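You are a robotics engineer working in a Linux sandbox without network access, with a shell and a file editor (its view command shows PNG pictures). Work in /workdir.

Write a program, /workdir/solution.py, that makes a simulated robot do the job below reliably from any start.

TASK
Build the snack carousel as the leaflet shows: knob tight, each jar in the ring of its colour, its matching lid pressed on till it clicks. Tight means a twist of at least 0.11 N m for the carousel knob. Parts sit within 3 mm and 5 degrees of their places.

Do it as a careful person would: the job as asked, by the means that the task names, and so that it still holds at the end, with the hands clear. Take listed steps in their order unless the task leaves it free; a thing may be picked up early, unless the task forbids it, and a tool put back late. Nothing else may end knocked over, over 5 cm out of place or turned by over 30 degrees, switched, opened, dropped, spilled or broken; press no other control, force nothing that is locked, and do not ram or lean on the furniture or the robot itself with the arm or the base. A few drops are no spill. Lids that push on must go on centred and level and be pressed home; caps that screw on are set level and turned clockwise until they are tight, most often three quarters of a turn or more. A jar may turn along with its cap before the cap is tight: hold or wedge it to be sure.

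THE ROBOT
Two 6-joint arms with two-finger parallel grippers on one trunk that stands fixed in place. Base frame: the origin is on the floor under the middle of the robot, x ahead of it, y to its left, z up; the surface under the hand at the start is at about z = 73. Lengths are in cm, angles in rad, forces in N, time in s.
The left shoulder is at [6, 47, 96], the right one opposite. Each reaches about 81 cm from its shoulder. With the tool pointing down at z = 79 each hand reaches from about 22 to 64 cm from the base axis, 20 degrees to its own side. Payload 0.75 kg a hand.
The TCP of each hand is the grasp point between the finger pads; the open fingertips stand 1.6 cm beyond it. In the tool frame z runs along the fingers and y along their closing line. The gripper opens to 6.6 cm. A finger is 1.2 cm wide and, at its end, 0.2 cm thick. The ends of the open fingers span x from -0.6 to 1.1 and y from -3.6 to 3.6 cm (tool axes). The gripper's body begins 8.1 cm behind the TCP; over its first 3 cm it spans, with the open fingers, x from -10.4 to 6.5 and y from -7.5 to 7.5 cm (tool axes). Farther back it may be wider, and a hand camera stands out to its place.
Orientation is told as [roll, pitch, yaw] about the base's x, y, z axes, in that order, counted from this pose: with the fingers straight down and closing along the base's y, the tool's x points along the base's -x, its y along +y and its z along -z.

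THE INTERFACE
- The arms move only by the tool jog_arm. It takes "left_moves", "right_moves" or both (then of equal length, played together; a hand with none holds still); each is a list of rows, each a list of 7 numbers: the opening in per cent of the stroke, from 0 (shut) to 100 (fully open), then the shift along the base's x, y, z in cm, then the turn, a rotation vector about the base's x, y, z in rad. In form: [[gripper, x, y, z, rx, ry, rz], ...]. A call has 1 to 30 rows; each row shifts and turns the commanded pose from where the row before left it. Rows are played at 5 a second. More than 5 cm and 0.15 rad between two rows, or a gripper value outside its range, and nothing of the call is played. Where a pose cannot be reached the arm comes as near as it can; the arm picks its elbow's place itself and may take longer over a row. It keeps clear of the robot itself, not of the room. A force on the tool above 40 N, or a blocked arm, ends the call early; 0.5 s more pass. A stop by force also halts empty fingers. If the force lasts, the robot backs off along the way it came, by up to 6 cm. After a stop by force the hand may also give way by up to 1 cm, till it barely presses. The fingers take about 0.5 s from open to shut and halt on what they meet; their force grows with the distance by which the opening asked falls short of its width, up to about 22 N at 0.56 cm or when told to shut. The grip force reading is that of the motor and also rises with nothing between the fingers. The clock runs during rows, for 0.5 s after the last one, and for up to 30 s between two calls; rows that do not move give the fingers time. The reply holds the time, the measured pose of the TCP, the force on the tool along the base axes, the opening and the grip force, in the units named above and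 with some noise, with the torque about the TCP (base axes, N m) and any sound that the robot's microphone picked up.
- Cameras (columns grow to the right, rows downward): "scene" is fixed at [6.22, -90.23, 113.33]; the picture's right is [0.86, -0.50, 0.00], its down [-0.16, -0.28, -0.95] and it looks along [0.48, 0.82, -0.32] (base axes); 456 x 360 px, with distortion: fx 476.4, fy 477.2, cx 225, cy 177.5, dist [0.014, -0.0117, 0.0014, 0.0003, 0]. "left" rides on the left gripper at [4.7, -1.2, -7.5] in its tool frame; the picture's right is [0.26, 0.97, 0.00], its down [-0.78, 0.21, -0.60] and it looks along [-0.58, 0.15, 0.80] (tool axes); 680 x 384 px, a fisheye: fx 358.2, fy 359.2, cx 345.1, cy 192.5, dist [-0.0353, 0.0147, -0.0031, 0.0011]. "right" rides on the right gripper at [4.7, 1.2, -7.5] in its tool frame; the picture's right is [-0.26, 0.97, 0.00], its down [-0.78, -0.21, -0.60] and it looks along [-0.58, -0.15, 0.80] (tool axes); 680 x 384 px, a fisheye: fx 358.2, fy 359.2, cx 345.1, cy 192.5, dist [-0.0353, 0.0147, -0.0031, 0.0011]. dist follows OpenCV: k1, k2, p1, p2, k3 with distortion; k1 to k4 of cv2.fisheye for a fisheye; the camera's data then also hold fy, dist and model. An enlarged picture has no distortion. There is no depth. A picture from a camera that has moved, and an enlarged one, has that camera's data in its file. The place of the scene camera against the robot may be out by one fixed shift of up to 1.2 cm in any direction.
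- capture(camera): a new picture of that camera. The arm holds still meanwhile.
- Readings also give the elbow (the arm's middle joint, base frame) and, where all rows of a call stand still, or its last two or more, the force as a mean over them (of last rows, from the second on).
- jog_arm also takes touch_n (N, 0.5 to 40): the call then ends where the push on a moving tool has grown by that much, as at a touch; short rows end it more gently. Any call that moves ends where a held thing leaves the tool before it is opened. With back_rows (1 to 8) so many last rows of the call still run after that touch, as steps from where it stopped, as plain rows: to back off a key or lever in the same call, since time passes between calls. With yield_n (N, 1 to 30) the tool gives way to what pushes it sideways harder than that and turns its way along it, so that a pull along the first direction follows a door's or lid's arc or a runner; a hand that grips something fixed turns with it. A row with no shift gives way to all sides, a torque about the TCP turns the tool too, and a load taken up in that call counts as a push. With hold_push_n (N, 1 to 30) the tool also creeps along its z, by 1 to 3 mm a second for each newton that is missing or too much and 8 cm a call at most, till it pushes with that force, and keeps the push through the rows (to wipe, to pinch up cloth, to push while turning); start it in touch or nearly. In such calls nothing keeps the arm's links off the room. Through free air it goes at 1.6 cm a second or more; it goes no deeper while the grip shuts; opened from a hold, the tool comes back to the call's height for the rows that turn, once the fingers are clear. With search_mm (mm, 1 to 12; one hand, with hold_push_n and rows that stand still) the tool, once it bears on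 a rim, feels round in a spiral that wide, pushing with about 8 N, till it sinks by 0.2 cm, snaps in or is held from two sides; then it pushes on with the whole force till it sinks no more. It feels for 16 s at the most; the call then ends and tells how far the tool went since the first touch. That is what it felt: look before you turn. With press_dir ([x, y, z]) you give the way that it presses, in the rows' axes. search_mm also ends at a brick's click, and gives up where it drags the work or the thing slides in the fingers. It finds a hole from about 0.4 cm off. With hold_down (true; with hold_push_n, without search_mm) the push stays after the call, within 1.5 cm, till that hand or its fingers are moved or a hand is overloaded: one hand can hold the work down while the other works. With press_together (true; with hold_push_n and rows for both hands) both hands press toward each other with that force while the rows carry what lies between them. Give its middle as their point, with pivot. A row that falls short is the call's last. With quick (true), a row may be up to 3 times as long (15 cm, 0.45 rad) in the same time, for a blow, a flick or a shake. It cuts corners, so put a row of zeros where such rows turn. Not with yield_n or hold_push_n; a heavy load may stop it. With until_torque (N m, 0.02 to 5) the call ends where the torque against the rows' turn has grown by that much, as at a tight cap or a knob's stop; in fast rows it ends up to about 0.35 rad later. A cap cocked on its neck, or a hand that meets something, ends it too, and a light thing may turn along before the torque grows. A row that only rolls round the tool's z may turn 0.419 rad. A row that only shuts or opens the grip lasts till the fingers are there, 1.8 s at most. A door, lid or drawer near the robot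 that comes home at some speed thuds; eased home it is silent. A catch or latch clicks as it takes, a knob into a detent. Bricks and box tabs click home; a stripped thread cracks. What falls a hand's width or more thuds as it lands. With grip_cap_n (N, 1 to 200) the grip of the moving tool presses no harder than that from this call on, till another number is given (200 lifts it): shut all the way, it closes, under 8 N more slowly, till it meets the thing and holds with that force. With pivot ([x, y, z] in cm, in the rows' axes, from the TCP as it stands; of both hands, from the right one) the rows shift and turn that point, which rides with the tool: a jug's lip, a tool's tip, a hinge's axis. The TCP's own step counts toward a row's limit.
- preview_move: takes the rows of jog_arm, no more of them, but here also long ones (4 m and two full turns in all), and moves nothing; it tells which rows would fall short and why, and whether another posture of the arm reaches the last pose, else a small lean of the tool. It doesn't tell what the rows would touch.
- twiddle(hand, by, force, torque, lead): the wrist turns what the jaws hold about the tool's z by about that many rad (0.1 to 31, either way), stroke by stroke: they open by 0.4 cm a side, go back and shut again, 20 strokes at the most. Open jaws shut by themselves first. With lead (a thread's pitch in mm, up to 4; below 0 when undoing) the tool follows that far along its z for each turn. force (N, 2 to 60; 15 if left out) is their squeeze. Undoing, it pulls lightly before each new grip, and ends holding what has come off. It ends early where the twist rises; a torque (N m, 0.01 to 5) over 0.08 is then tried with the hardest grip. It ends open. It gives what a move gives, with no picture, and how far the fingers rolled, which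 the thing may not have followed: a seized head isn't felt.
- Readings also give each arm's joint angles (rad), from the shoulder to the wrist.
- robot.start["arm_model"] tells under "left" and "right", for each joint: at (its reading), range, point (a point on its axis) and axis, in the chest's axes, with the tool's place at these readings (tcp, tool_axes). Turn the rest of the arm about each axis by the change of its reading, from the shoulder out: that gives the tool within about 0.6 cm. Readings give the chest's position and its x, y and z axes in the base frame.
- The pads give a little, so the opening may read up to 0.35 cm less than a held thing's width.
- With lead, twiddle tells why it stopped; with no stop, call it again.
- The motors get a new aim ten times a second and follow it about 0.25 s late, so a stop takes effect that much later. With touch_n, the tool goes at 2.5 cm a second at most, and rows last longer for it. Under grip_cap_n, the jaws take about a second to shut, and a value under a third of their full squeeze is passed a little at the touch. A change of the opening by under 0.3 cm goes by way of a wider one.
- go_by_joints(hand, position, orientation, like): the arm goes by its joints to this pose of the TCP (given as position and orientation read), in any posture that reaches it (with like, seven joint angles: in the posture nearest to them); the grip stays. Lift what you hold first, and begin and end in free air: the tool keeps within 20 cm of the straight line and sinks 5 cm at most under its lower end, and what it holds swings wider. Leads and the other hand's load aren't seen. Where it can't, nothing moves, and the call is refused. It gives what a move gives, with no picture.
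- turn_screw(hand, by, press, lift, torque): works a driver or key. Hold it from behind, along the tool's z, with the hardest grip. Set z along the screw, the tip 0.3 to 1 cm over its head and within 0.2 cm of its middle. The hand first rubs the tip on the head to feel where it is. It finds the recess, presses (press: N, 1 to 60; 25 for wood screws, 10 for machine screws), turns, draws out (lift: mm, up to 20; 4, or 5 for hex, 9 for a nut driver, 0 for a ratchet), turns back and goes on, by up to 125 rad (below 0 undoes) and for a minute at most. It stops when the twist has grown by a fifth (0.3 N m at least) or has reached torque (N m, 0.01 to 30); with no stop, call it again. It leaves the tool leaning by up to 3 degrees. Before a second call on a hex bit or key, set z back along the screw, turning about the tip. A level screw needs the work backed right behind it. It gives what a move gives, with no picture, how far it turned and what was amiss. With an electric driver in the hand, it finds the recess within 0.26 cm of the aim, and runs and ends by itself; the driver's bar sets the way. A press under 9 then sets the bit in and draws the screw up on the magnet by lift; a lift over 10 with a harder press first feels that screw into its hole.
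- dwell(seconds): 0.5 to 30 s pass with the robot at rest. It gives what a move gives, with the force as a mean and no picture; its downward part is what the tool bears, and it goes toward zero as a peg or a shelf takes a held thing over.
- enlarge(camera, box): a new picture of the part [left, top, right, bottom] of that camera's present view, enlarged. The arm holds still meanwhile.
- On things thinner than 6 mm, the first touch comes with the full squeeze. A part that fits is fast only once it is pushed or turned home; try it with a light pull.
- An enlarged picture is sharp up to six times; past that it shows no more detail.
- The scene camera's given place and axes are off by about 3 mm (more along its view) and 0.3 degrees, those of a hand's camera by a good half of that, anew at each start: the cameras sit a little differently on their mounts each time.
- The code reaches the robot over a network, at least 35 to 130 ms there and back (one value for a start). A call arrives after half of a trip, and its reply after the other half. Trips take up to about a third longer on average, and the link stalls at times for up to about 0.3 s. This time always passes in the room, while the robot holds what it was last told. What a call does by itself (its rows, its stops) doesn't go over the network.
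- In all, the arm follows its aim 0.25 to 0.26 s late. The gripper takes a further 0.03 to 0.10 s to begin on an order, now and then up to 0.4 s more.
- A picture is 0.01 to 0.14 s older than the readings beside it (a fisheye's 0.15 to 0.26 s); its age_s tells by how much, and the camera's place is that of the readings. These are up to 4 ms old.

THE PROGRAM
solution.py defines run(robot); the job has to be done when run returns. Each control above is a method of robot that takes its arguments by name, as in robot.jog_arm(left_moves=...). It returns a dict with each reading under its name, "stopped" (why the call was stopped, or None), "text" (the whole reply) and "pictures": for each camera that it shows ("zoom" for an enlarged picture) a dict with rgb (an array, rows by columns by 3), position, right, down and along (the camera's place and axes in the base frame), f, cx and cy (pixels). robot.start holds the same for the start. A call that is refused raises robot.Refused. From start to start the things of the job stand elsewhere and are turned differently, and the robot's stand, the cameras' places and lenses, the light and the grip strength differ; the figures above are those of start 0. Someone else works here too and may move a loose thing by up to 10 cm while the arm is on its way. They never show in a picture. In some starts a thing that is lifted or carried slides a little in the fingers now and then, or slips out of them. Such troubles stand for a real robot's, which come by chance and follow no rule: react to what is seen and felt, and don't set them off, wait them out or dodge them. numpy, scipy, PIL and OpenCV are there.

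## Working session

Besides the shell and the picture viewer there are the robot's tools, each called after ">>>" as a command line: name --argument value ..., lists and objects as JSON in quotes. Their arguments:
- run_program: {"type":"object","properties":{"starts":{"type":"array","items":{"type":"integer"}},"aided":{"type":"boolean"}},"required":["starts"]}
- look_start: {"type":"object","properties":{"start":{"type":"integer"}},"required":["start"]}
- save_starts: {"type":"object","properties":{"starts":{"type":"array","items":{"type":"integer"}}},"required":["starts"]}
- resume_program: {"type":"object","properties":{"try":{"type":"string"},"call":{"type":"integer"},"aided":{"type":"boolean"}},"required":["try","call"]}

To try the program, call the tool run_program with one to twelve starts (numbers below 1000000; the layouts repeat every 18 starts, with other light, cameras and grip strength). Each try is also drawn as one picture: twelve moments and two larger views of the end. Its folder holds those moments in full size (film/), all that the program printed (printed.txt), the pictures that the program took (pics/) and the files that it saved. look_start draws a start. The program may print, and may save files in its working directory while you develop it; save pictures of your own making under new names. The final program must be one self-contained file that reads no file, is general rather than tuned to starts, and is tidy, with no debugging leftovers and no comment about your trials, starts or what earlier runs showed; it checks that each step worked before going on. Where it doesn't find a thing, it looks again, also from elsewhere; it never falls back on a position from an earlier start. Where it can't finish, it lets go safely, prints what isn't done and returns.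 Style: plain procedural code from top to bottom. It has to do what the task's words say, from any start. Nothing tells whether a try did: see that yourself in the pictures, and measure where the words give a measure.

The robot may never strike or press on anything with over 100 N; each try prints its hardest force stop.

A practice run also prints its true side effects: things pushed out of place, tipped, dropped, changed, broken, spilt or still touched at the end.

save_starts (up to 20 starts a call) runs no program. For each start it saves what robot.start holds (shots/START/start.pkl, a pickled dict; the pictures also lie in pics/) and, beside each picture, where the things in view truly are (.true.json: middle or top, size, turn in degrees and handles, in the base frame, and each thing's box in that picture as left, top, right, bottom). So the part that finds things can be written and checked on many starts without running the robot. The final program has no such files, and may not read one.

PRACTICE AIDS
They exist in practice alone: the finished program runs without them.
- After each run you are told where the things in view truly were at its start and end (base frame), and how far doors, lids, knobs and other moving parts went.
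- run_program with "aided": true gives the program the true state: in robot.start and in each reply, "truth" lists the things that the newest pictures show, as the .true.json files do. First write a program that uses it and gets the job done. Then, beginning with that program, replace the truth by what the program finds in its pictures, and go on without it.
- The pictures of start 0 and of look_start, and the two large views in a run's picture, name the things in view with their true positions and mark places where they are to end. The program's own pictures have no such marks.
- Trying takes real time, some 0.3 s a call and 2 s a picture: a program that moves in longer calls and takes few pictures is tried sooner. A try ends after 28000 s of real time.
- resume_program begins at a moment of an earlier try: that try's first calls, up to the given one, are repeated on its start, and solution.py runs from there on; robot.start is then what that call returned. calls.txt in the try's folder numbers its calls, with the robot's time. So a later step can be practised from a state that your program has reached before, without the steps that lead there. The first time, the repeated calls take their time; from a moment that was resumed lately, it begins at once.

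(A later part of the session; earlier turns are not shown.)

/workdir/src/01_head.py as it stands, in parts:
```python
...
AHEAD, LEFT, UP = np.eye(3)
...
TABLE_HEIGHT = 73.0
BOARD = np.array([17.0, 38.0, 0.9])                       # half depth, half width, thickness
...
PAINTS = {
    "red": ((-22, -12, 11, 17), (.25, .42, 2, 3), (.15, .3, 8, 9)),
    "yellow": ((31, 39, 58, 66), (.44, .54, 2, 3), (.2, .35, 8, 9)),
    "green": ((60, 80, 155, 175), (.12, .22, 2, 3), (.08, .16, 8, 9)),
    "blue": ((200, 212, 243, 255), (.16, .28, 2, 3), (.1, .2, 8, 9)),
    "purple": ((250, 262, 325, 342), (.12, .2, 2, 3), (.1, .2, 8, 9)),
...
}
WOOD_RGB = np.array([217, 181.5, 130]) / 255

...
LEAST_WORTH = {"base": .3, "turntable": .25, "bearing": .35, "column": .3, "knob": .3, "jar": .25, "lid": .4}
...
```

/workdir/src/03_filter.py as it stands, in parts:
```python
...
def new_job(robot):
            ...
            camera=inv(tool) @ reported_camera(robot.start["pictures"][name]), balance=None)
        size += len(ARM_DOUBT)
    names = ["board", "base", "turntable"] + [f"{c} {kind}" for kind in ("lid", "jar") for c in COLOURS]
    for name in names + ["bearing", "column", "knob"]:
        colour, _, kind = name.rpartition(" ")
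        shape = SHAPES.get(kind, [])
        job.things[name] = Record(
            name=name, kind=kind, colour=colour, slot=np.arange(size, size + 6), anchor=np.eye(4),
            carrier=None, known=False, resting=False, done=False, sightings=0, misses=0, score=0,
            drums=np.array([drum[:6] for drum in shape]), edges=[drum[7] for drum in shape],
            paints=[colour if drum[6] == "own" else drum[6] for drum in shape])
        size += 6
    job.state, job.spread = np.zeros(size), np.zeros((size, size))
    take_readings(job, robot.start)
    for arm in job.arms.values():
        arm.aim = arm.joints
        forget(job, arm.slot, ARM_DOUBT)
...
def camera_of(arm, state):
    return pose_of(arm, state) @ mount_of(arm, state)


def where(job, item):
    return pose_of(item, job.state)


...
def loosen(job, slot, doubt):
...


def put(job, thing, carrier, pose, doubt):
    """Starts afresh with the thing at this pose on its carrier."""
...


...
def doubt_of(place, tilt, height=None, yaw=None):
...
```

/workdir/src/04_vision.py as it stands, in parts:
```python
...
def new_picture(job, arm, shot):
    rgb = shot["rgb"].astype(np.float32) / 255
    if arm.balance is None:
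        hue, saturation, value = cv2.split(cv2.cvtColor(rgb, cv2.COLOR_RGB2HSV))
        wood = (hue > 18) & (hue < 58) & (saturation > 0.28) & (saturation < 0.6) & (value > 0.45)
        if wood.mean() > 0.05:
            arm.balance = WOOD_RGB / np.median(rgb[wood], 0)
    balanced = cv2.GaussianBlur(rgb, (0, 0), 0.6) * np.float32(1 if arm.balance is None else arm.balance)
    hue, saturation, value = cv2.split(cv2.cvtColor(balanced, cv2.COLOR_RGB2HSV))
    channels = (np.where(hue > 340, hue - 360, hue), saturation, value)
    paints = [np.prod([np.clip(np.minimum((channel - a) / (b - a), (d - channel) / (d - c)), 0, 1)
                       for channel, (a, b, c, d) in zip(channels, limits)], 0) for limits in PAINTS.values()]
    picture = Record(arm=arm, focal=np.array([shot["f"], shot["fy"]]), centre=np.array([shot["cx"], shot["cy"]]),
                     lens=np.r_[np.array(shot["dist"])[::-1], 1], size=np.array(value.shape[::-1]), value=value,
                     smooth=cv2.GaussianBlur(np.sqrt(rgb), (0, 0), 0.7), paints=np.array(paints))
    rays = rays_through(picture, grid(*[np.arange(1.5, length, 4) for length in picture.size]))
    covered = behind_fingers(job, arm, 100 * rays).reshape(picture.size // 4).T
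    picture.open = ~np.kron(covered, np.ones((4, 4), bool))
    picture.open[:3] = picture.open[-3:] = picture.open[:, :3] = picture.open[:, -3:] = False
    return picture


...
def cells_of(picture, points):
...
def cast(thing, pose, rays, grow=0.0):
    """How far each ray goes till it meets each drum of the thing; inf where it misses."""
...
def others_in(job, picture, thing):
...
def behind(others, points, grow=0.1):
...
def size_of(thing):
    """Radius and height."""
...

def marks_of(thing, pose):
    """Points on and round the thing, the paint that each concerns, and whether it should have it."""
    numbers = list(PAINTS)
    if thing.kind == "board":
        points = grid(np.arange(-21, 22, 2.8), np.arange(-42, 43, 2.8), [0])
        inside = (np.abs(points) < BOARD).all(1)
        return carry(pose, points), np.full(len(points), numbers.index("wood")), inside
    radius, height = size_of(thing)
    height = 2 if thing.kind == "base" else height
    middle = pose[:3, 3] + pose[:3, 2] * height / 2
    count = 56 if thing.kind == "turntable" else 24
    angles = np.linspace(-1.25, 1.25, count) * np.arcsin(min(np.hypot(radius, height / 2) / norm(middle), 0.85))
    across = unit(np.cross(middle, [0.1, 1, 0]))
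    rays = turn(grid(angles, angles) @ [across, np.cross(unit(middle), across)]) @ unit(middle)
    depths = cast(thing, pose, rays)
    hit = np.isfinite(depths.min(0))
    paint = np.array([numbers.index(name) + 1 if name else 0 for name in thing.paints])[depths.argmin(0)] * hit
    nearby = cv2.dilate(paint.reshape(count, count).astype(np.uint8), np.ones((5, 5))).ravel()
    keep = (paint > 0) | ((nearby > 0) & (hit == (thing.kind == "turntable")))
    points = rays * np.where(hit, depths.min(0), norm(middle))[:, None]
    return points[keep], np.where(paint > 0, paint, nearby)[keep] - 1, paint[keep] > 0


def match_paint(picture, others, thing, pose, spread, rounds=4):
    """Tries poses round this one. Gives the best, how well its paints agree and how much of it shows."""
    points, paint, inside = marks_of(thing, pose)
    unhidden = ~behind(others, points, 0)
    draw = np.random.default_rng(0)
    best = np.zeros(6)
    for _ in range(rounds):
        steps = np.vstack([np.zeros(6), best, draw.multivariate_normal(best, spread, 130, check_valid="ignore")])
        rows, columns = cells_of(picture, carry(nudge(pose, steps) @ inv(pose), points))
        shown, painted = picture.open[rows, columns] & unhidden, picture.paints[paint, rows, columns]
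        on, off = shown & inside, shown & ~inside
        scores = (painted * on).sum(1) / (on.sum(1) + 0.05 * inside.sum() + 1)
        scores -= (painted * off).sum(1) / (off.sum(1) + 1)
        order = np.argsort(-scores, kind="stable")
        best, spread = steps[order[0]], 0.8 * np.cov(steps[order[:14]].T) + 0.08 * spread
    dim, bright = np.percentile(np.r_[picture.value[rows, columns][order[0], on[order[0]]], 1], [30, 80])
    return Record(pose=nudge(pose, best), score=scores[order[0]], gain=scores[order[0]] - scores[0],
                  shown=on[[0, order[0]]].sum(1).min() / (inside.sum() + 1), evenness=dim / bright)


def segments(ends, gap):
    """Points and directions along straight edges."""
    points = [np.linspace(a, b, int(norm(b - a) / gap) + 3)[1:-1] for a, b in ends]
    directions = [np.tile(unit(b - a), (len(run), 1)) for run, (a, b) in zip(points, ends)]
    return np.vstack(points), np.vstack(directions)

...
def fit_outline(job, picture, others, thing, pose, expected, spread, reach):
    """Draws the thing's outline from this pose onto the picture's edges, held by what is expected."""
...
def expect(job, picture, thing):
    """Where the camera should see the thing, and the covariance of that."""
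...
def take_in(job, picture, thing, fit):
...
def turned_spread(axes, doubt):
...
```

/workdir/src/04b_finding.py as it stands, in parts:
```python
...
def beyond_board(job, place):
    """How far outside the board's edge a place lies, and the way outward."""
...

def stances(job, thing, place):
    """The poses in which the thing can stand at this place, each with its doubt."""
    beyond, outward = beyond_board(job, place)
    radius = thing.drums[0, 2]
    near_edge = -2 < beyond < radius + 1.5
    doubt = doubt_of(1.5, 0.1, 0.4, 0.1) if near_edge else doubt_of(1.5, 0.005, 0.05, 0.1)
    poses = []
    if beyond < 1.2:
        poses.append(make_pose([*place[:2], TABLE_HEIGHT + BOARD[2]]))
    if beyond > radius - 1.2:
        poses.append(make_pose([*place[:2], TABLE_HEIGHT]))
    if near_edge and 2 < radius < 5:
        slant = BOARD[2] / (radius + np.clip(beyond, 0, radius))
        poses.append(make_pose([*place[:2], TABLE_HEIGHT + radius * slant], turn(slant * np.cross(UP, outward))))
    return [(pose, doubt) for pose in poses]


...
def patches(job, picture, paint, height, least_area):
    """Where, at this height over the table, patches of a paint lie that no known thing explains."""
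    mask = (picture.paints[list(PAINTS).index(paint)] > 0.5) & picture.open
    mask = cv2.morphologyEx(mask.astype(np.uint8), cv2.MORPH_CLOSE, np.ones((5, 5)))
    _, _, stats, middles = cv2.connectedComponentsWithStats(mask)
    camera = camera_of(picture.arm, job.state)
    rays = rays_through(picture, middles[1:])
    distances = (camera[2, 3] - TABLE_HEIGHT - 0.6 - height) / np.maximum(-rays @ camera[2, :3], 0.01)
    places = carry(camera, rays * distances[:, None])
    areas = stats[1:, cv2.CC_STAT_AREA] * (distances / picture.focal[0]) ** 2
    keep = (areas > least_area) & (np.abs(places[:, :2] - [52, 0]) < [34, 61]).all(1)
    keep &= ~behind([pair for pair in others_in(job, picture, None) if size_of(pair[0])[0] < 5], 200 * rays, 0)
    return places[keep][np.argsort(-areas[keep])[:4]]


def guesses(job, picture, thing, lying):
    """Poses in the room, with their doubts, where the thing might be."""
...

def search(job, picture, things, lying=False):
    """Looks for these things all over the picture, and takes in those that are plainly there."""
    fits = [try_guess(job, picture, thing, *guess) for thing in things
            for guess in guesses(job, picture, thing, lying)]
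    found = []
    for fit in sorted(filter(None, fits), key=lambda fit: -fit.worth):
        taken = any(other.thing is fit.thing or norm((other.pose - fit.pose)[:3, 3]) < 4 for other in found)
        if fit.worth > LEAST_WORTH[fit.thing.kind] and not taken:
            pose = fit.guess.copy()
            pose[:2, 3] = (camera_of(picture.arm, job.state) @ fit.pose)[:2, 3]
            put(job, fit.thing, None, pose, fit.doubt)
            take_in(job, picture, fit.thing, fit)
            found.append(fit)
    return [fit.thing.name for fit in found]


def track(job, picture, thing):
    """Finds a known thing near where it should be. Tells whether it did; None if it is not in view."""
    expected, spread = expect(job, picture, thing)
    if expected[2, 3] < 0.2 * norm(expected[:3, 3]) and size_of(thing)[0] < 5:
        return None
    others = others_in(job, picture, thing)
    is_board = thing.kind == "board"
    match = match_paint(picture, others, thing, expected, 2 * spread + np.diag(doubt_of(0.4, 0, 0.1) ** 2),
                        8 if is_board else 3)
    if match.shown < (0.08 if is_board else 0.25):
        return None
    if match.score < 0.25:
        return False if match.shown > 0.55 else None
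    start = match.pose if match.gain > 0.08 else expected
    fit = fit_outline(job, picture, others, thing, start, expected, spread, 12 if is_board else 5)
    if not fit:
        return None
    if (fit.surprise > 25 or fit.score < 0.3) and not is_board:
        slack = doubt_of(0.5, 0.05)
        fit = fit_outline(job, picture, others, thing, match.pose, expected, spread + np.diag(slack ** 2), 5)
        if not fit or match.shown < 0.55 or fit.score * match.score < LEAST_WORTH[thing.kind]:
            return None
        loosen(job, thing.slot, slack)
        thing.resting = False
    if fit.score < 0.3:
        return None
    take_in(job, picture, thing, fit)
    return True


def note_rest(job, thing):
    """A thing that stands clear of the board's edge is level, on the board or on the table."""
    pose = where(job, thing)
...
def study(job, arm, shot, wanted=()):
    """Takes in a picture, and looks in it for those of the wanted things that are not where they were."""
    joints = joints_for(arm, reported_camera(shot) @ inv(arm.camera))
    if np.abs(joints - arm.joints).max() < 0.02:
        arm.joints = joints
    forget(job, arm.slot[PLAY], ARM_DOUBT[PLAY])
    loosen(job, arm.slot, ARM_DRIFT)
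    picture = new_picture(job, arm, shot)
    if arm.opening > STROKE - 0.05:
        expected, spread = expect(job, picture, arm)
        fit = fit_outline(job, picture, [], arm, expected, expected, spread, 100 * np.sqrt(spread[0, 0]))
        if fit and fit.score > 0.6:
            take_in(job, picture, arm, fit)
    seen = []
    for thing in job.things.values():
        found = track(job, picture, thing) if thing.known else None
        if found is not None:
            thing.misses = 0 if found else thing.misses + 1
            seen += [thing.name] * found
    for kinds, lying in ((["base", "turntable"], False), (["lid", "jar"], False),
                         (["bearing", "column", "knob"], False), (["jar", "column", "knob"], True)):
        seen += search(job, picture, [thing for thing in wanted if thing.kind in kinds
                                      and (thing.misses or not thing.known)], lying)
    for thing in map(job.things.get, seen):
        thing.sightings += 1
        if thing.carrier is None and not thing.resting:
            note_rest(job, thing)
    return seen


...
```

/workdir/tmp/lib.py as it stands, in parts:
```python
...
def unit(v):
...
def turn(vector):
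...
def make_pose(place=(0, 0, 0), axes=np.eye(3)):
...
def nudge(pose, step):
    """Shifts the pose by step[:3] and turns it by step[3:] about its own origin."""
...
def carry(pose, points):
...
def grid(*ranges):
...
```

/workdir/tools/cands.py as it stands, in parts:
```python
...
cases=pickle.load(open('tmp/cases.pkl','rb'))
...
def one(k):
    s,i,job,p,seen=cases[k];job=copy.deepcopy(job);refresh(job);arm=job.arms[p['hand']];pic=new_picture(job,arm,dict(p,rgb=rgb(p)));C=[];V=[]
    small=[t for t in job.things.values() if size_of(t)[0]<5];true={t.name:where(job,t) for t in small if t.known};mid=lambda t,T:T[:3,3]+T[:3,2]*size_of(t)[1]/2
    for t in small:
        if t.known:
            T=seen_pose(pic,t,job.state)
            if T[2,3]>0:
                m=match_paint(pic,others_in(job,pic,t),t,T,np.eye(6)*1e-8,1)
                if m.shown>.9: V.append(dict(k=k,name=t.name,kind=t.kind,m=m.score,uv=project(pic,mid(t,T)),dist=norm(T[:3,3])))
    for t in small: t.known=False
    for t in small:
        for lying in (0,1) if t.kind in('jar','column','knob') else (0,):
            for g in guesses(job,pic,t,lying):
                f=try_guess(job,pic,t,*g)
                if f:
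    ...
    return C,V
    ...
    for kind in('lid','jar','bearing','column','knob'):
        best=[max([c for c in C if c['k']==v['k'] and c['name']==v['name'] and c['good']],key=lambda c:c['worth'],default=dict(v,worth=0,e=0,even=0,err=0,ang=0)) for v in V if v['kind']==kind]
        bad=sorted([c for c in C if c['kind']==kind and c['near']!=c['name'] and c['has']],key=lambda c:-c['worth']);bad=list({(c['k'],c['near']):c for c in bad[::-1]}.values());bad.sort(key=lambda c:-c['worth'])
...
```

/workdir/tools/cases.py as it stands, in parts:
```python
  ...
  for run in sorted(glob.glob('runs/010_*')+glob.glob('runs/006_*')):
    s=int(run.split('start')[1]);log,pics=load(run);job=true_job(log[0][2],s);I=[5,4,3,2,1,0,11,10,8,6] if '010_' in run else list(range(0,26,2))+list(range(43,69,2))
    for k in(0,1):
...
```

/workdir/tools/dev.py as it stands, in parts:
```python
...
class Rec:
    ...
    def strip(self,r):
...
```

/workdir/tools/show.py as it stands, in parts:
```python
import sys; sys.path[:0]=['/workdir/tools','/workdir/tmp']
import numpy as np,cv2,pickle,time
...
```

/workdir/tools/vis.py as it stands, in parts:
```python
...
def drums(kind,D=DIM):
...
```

View /workdir/tmp/a.png

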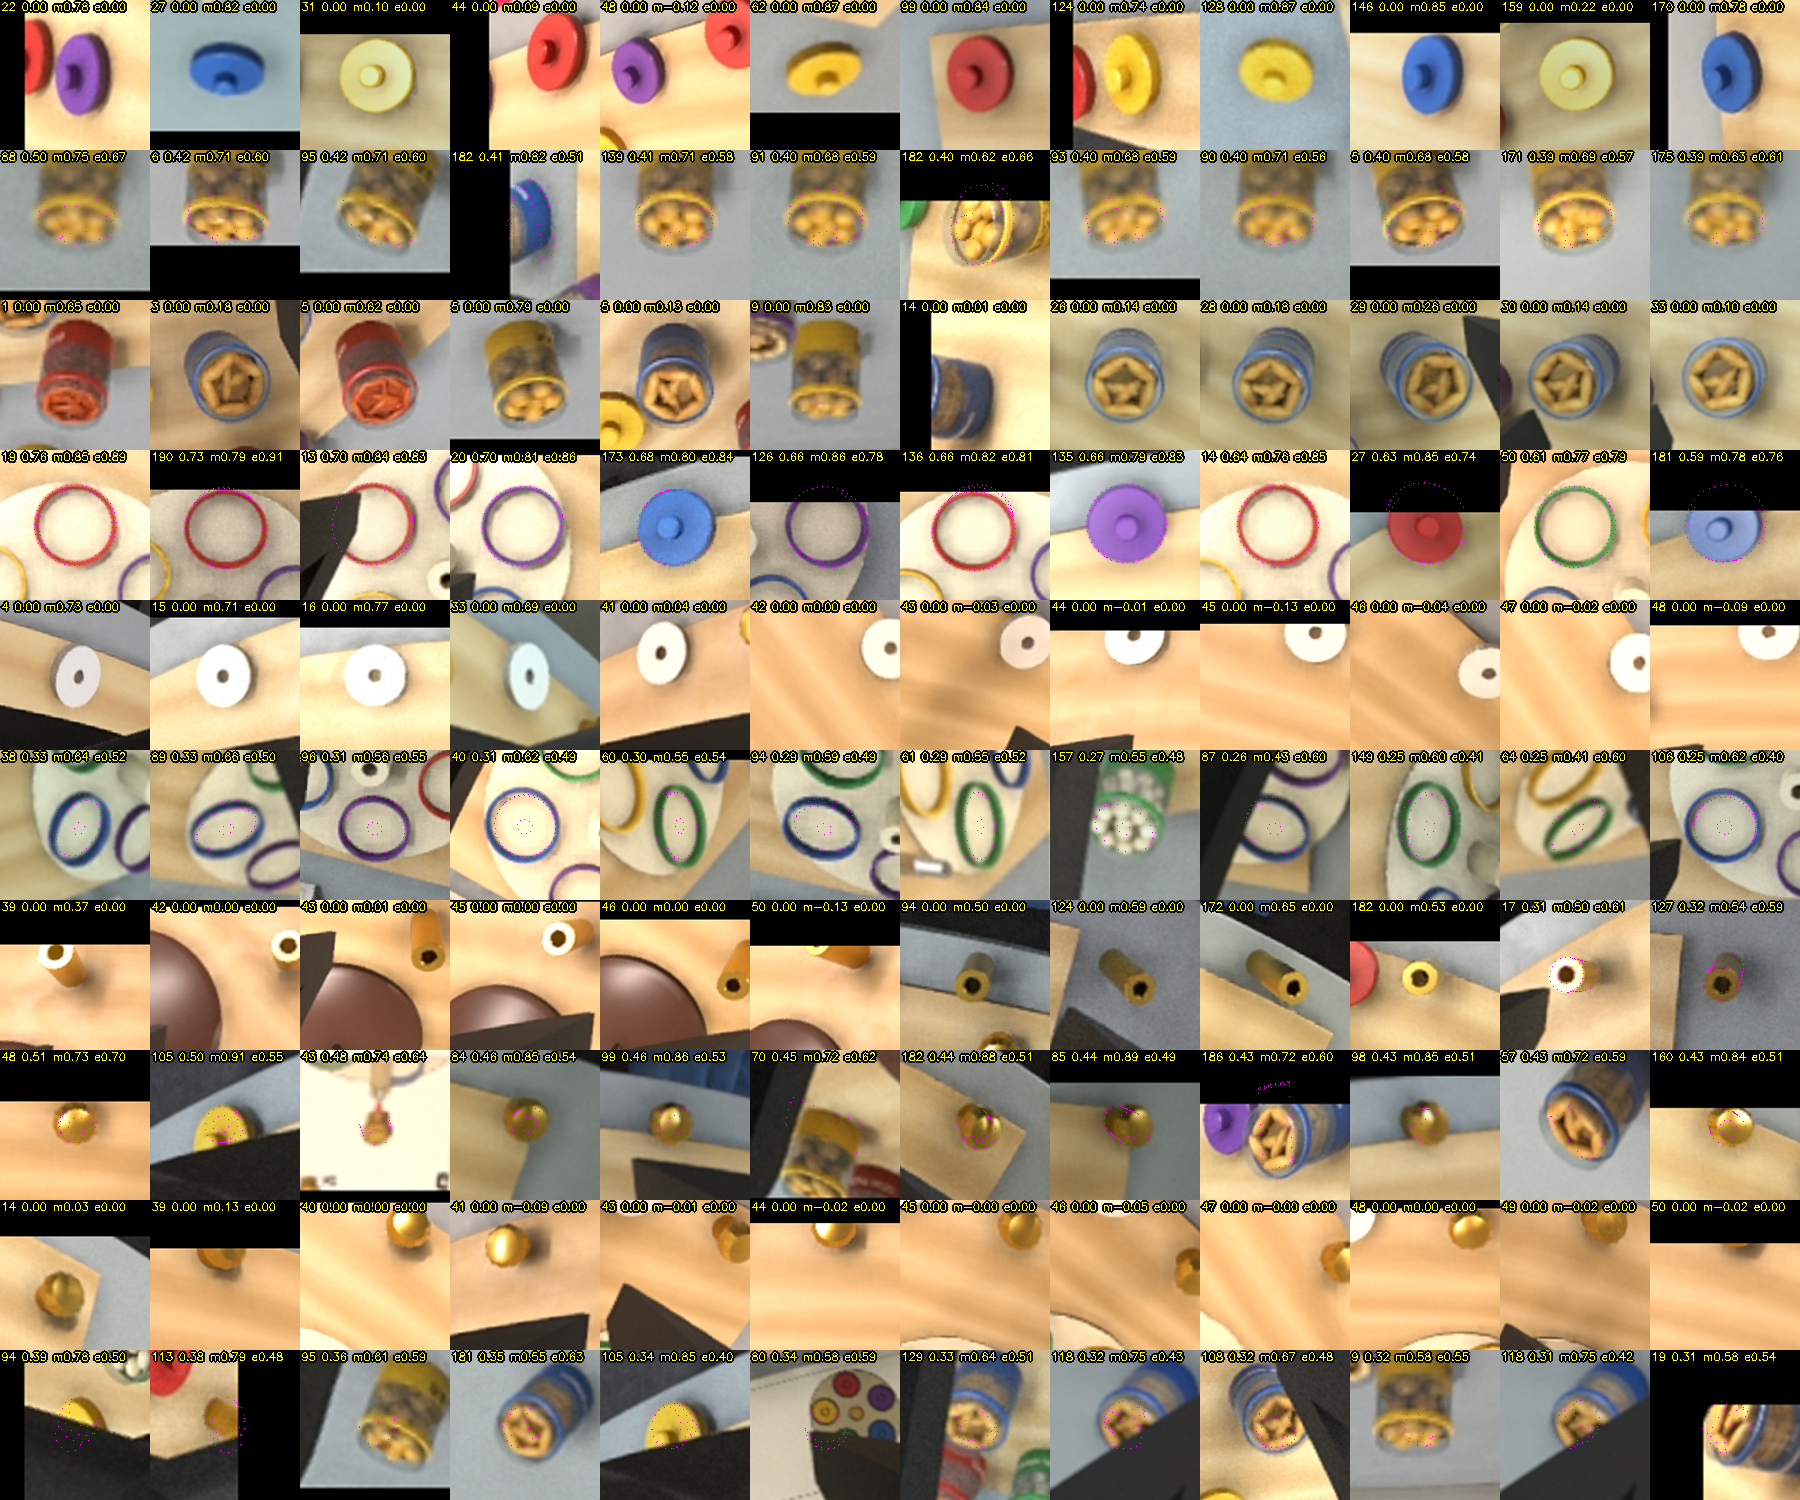

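```bash
cd /workdir && cat > tools/ed.py <<'EOF'
import re
def sub(f,a,b):
    p='/workdir/'+f;s=open(p).read();assert s.count(a)==1,(f,s.count(a),a[:60]);open(p,'w').write(s.replace(a,b))
def func(f,name,new):
    """replace a top-level function"""
    p='/workdir/'+f;s=open(p).read();m=re.search(r'^def %s\(.*?(?=^def |^# ---|\Z)'%name,s,re.S|re.M);assert m,name
    open(p,'w').write(s[:m.start()]+(new.strip('\n')+'\n\n\n' if new else '')+s[m.end():])
EOF
python3 - <<'EOF'
import sys; sys.path.insert(0,'/workdir/tools')
from ed import *
H='src/01_head.py';V='src/04_vision.py';F='src/04b_finding.py'
sub(H,'''    "blue": ((200, 212, 243, 255), (.16, .28, 2, 3), (.1, .2, 8, 9)),''','''    "blue": ((202, 212, 243, 255), (.09, .17, 2, 3), (.13, .22, 8, 9)),''')
sub(H,'''WOOD_RGB =''','''YELLOW_IN_GLARE = ((42, 47, 62, 70), (.2, .28, 2, 3), (.6, .75, 8, 9))
WOOD_RGB =''')
sub(V,'''for limits in PAINTS.values()]
''','''
              for limits in [*PAINTS.values(), YELLOW_IN_GLARE]]
    paints[1] = np.maximum(paints[1], paints.pop())
''')
sub(V,'zip(channels, limits)], 0) \n','zip(channels, limits)], 0)\n')
func(V,'marks_of','''
def marks_of(thing, pose):
    """Points on and round the thing, and a paint for each: it has it (1), lacks it (-1) or is a snack (0)."""
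    numbers = list(PAINTS)
    if thing.kind == "board":
        points = grid(np.arange(-21, 22, 2.8), np.arange(-42, 43, 2.8), [0])
        roles = np.where((np.abs(points) < BOARD).all(1), 1, -1)
        return carry(pose, points), np.full(len(points), numbers.index("wood")), roles
    radius, height = size_of(thing)
    height = 2 if thing.kind == "base" else height
    middle = pose[:3, 3] + pose[:3, 2] * height / 2
    count = 56 if thing.kind == "turntable" else 24
    angles = np.linspace(-1.25, 1.25, count) * np.arcsin(min(np.hypot(radius, height / 2) / norm(middle), 0.85))
    across = unit(np.cross(middle, [0.1, 1, 0]))
    rays = turn(grid(angles, angles) @ [across, np.cross(unit(middle), across)]) @ unit(middle)
    depths = cast(thing, pose, rays)
    hit = np.isfinite(depths.min(0))
    paint = np.array([numbers.index(name) + 1 if name else 0 for name in thing.paints])[depths.argmin(0)] * hit
    nearby = cv2.dilate(paint.reshape(count, count).astype(np.uint8), np.ones((5, 5))).ravel()
    roles = np.where(paint > 0, 1, np.where((nearby > 0) & (hit == (thing.kind == "turntable")), -1, 0))
    keep = (roles != 0) | (hit & (thing.kind == "jar"))
    points = rays * np.where(hit, depths.min(0), norm(middle))[:, None]
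    return points[keep], np.where(paint > 0, paint, nearby)[keep] - 1, roles[keep]
''')
func(V,'match_paint','''
def match_paint(picture, others, thing, pose, spread, rounds=4):
    """Tries poses round this one. Gives the best, how well its paints agree and how much of it shows."""
    points, paint, roles = marks_of(thing, pose)
    if not (roles > 0).any():
        return Record(score=0, shown=0)
    unhidden = ~behind(others, points * np.where(roles < 0, 1.3, 1)[:, None], 0)
    firmness = inv(spread + 1e-9 * np.eye(6))
    draw = np.random.default_rng(0)
    best = np.zeros(6)
    for _ in range(rounds):
        steps = np.vstack([np.zeros(6), best, draw.multivariate_normal(best, spread, 130, check_valid="ignore")])
        rows, columns = cells_of(picture, carry(nudge(pose, steps) @ inv(pose), points))
        shown, painted = picture.open[rows, columns] & unhidden, picture.paints[paint, rows, columns]
        on, off = shown & (roles > 0), shown & (roles < 0)
        scores = (painted * on).sum(1) / (on.sum(1) + 0.05 * (roles > 0).sum() + 1)
        scores -= (painted * off).sum(1) / (off.sum(1) + 1)
        order = np.argsort(0.003 * (steps @ firmness * steps).sum(1) - scores)
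        best, spread = steps[order[0]], 0.8 * np.cov(steps[order[:14]].T) + 0.08 * spread
    top = order[0]
    shades = picture.value[rows[top], columns[top]][shown[top] & (roles == (thing.kind != "jar"))]
    dim, bright = np.percentile(np.r_[shades, 1], [30, 85])
    return Record(pose=nudge(pose, best), score=scores[top], gain=scores[top] - scores[0], evenness=dim / bright,
                  shown=on[[0, top]].sum(1).min() / (roles > 0).sum(), whole=shown[top].mean())
''')
func(F,'stances','''
def stances(job, thing, place):
    """The poses in which the thing can stand near this place, each with its doubt."""
    beyond, outward = beyond_board(job, place)
    radius = thing.drums[0, 2]
    found = []
    if beyond < 1.5:
        found.append((make_pose([*place[:2], TABLE_HEIGHT + BOARD[2]]), doubt_of(1.5, 0.01, 0.06, 0.1)))
    if beyond > radius - 1.5:
        found.append((make_pose([*place[:2], TABLE_HEIGHT]), doubt_of(1.5, 0.01, 0.06, 0.1)))
    if -2 < beyond < radius + 1.5 and radius > 2:
        slant = BOARD[2] / (radius + np.clip(beyond, 0, radius))
        pose = make_pose([*place[:2], TABLE_HEIGHT + radius * slant], turn(slant * np.cross(UP, outward)))
        found.append((pose, doubt_of(1.5, 0.06, 0.2, 0.1)))
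    return found
''')
sub(F,'''< [34, 61]).all(1)''','''< [32.5, 61]).all(1)''')
func(F,'try_guess','''
def middle_of(thing, pose):
    return pose[:3, 3] + pose[:3, 2] * size_of(thing)[1] / 2


def worth_of(thing, match, fit):
    """How surely this is the thing: its paints and edges agree, a lid is plain and snacks are lumpy."""
    limits = {"lid": ([0.62, 0.8], [0.5, 1]), "jar": ([0.72, 0.88], [1, 0.2])}.get(thing.kind, ([0], [1]))
    return match.score * fit.score * np.interp(match.evenness, *limits)


def try_guess(job, picture, thing, pose, doubt):
    """Fits the thing near a guessed pose. Gives the fit with its worth, or None."""
    camera = camera_of(picture.arm, job.state)
    others, expected = others_in(job, picture, thing), inv(camera) @ pose
    spread = turned_spread(camera[:3, :3].T, np.maximum(doubt, doubt_of(0.25, 0.015)))
    match = match_paint(picture, others, thing, expected, spread)
    if match.score < 0.3 or match.whole < (0.75 if size_of(thing)[0] < 5 else 0.45):
        return None
    fit = fit_outline(job, picture, others, thing, match.pose, expected, spread, 4)
    if fit:
        fit.thing, fit.guess, fit.doubt, fit.match = thing, pose, doubt, match
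        fit.place, fit.worth = middle_of(thing, camera @ fit.pose), worth_of(thing, match, fit)
    return fit


def is_taken(job, thing, place):
    """Whether another thing is known to stand at this place."""
    return any(norm((middle_of(other, where(job, other)) - place)[:2]) < size_of(other)[0] + size_of(thing)[0] - 1
               for other in job.things.values() if other.known and not other.misses and other is not thing
               and other.kind != "board" and not (other.carrier and other.carrier.kind == "arm"))
''')
func(F,'search','''
def search(job, picture, things, lying=False):
    """Looks for these things all over the picture. Takes in those that show more plainly than before."""
    fits = [try_guess(job, picture, thing, *guess) for thing in things
            for guess in guesses(job, picture, thing, lying)]
    found = []
    for fit in sorted(filter(None, fits), key=lambda fit: -fit.worth):
        thing = fit.thing
        least = max(LEAST_WORTH[thing.kind], thing.worth + 0.04 if thing.known and not thing.misses else 0)
        if fit.worth - 0.1 * lying > least and thing.name not in found and not is_taken(job, thing, fit.place):
            pose = make_pose((fit.place - middle_of(thing, fit.guess)) * [1, 1, 0]) @ fit.guess
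            near_edge = -2 < beyond_board(job, pose[:3, 3])[0] < thing.drums[0, 2] + 1
            put(job, thing, None, pose, fit.doubt + near_edge * doubt_of(0, 0.06 * (thing.drums[0, 2] > 2), 0.4))
            take_in(job, picture, thing, fit)
            thing.worth = fit.worth - 0.1 * lying
            found.append(thing.name)
    return found
''')
func(F,'track','''
def track(job, picture, thing):
    """Finds a known thing near where it should be. Tells whether it did; None if it is not in view."""
    expected, spread = expect(job, picture, thing)
    is_board = thing.kind == "board"
    if not is_board and np.trace(spread[:3, :3]) > 4:
        return None
    if size_of(thing)[0] < 5 and expected[2, 3] < 0.2 * norm(expected[:3, 3]):
        return None
    others = others_in(job, picture, thing)
    match = match_paint(picture, others, thing, expected, 2 * spread + np.diag(doubt_of(0.4, 0, 0.1) ** 2),
                        8 if is_board else 3)
    if match.shown < (0.05 if is_board and np.trace(spread[:3, :3]) < 0.5 else 0.25):
        return None
    if match.score < 0.2:
        return False if match.shown > 0.55 else None
    start = match.pose if match.gain > 0.08 else expected
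    fit = fit_outline(job, picture, others, thing, start, expected, spread, 12 if is_board else 5)
    if fit and (fit.surprise > 25 or fit.score < 0.3) and not is_board:
        slack = doubt_of(0.5, 0.05)
        fit = fit_outline(job, picture, others, thing, match.pose, expected, spread + np.diag(slack ** 2), 5)
        if not fit or match.shown < 0.55 or worth_of(thing, match, fit) < LEAST_WORTH[thing.kind]:
            return None
        loosen(job, thing.slot, slack)
        thing.resting = False
    elif not fit or fit.score < 0.3 or fit.surprise > 40:
        return None
    take_in(job, picture, thing, fit)
    if match.whole > 0.75:
        thing.worth = max(thing.worth, worth_of(thing, match, fit))
    return True
''')
sub(F,'''        seen += search(job, picture, [thing for thing in wanted if thing.kind in kinds
                                      and (thing.misses or not thing.known)], lying)
''','''        if np.trace(expect(job, picture, job.things["board"])[1][:3, :3]) < 1.5:
            things = [thing for thing in wanted if thing.kind in kinds
                      and (thing.misses or not thing.known or (thing.worth < 0.55 and not lying))]
            seen += search(job, picture, things, lying)
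''')
sub('src/03_filter.py','score=0,','worth=0,')
sub('tools/cases.py',"list(range(0,26,2))+list(range(43,69,2))","list(range(0,26,3))+list(range(43,69,3))")
sub('tools/cands.py',"                if f:\n","                if f and not is_taken(job,t,f.place):\n")
sub('tools/cands.py',"if t.kind in('jar','column','knob') else","if t.name=='purple jar' and s%18==3 else")
EOF
python3 tools/build.py lib; export OMP_NUM_THREADS=1;  (python3 tools/survey_test.py runs/010_start* runs/006_start* > tmp/o1 2>&1 & python3 tools/cases.py; wait; cat tmp/o1); time python3 tools/cands.py
```

```text
runs/006_start0 {} []
runs/006_start10 {'board': array([ 0.86, -0.02,  0.06]), 'blue lid': array([ 0.03, -0.58,  0.01]), 'yellow jar': array([-0.51, -0.12, -0.1 ]), 'green jar': array([-1.11, -1.04, -0.54]), 'blue jar': array([ 0.37, -0.05,  0.04]), 'column': array([-0.11,  0.29, -0.04])} []
runs/006_start13 {} []
runs/010_start19 {} []
runs/010_start21 {} []
runs/010_start23 {} []
runs/010_start24 {} []
runs/010_start26 {} []
runs/010_start32 {} []
0 {} [];1 {} [];2 {} [];3 {} [];4 {} [];5 {} [];6 {} [];7 {} [];8 {} [];9 {} [];10 {} [];11 {} [];12 {} [];13 {} [];14 {} [];15 {} [];16 {} [];17 {} [];18 {} [];19 {} [];20 {} [];21 {} [];22 {} [];23 {} ['blue jar'];24 {} [];25 {} [];26 {} [];27 {} [];28 {} [];29 {} [];30 {} [];31 {} [];32 {} [];33 {} [];34 {'green lid': array([ 0.71,  0.01, -1.3 ]), 'blue lid': array([ 0.62,  0.12, -1.08]), 'purple lid': array([ 0.41,  0.05, -0.94]), 'yellow jar': array([ 0.17,  0.61, -0.  ]), 'blue jar': array([ 0.47,  0.25, -0.65]), 'purple jar': array([ 0.07,  0.53, -0.01])} [];35 {} [];runs/010_start19 14s unknown [] median err [0.03 0.06 0.05]
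runs/010_start21 10s unknown [] median err [0.04 0.11 0.04]
    blue lid [ 0.11 -0.21 -0.16] tilt 1/0 1 0
    blue jar [-0.05 -0.26  0.01] tilt 0/0 2 0
    purple jar [ 0.12 -0.25 -0.18] tilt 89/90 3 0
runs/010_start23 10s unknown ['blue jar'] median err [0.04 0.08 0.04]
    purple jar [ 0.24 -0.1   0.  ] tilt 0/0 5 0
runs/010_start24 10s unknown ['purple lid', 'blue jar'] median err [0.02 0.06 0.04]
runs/010_start26 9s unknown ['green lid'] median err [0.04 0.09 0.02]
runs/010_start32 11s unknown ['red lid', 'green lid', 'yellow jar'] median err [0.03 0.08 0.05]
    purple lid [-0.12  0.09 -0.14] tilt 5/0 2 0
runs/006_start0 15s unknown [] median err [0.05 0.06 0.04]
runs/006_start10 27s unknown ['red lid'] median err [0.19 0.14 0.05]
    board [0.69 0.04 0.05] tilt 0/0 4 0
    base [-2.25  2.11 -0.04] tilt 0/0 9 0
    turntable [-1.37  2.    0.07] tilt 0/0 8 0
    yellow lid [-0.19  0.24  0.05] tilt 0/0 1 1
    purple lid [-1.38  0.22  0.45] tilt 3/0 2 0
    bearing [-1.78  2.68  0.13] tilt 1/0 5 0
    column [-2.16  2.47 -0.08] tilt 0/0 5 0
    knob [-1.45  2.63  0.28] tilt 0/0 5 0
runs/006_start13 11s unknown ['column'] median err [0.05 0.08 0.04]
lid 296 worth [0.4  0.5  0.57 0.61 0.68] m [0.79 0.85 0.89 0.91 0.93] e [0.51 0.6  0.64 0.68 0.76] even [0.73 0.81 0.86 0.89 0.93] err [0.18 0.3  0.88] [ 0.32  0.89 16.25]
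    bad 0 [0.37 0.37 0.35 0.34 0.34 0.33 0.33 0.33 0.33 0.33 0.32 0.32]
    bad 1 []
jar 320 worth [0.   0.21 0.29 0.39 0.5 ] m [0.24 0.42 0.6  0.72 0.85] e [0.   0.45 0.51 0.56 0.67] even [0.   0.49 0.56 0.61 0.73] err [0.14 0.38 0.78] [0.6  0.81 3.57]
    bad 0 [0.23 0.22 0.22 0.22 0.2  0.2  0.19 0.18 0.18 0.18 0.18 0.18]
    bad 1 [0.21 0.15 0.14 0.13 0.12 0.12 0.12 0.12 0.11 0.04 0.03]
bearing 43 worth [0.   0.   0.51 0.61 0.66] m [0.67 0.71 0.79 0.85 0.92] e [0.   0.   0.65 0.7  0.8 ] even [0.   0.   0.93 0.97 0.99] err [0.06 0.12 0.66] [0.44 2.53 3.16]
    bad 0 [0.26 0.25 0.16 0.15 0.13 0.12 0.11 0.11 0.11 0.1  0.1  0.09]
    bad 1 []
column 44 worth [0.   0.04 0.41 0.51 0.64] m [0.22 0.46 0.56 0.83 0.88] e [0.   0.1  0.57 0.64 0.74] even [0.   0.1  0.68 0.75 0.87] err [0.12 0.27 0.67] [0.41 0.48 0.57]
    bad 0 [0.29 0.22 0.21 0.21 0.2  0.2  0.2  0.19 0.19 0.19 0.19 0.19]
    bad 1 []
knob 52 worth [0.   0.39 0.44 0.47 0.55] m [0.58 0.7  0.74 0.81 0.87] e [0.   0.52 0.56 0.6  0.67] even [0.   0.5  0.64 0.74 0.81] err [0.05 0.12 0.48] [0.23 0.78 1.41]
    bad 0 [0.27 0.25 0.25 0.24 0.24 0.24 0.24 0.24 0.24 0.23 0.23 0.23]
    bad 1 []
real	1m37.069s
user	3m6.611s
sys	0m2.503s
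```

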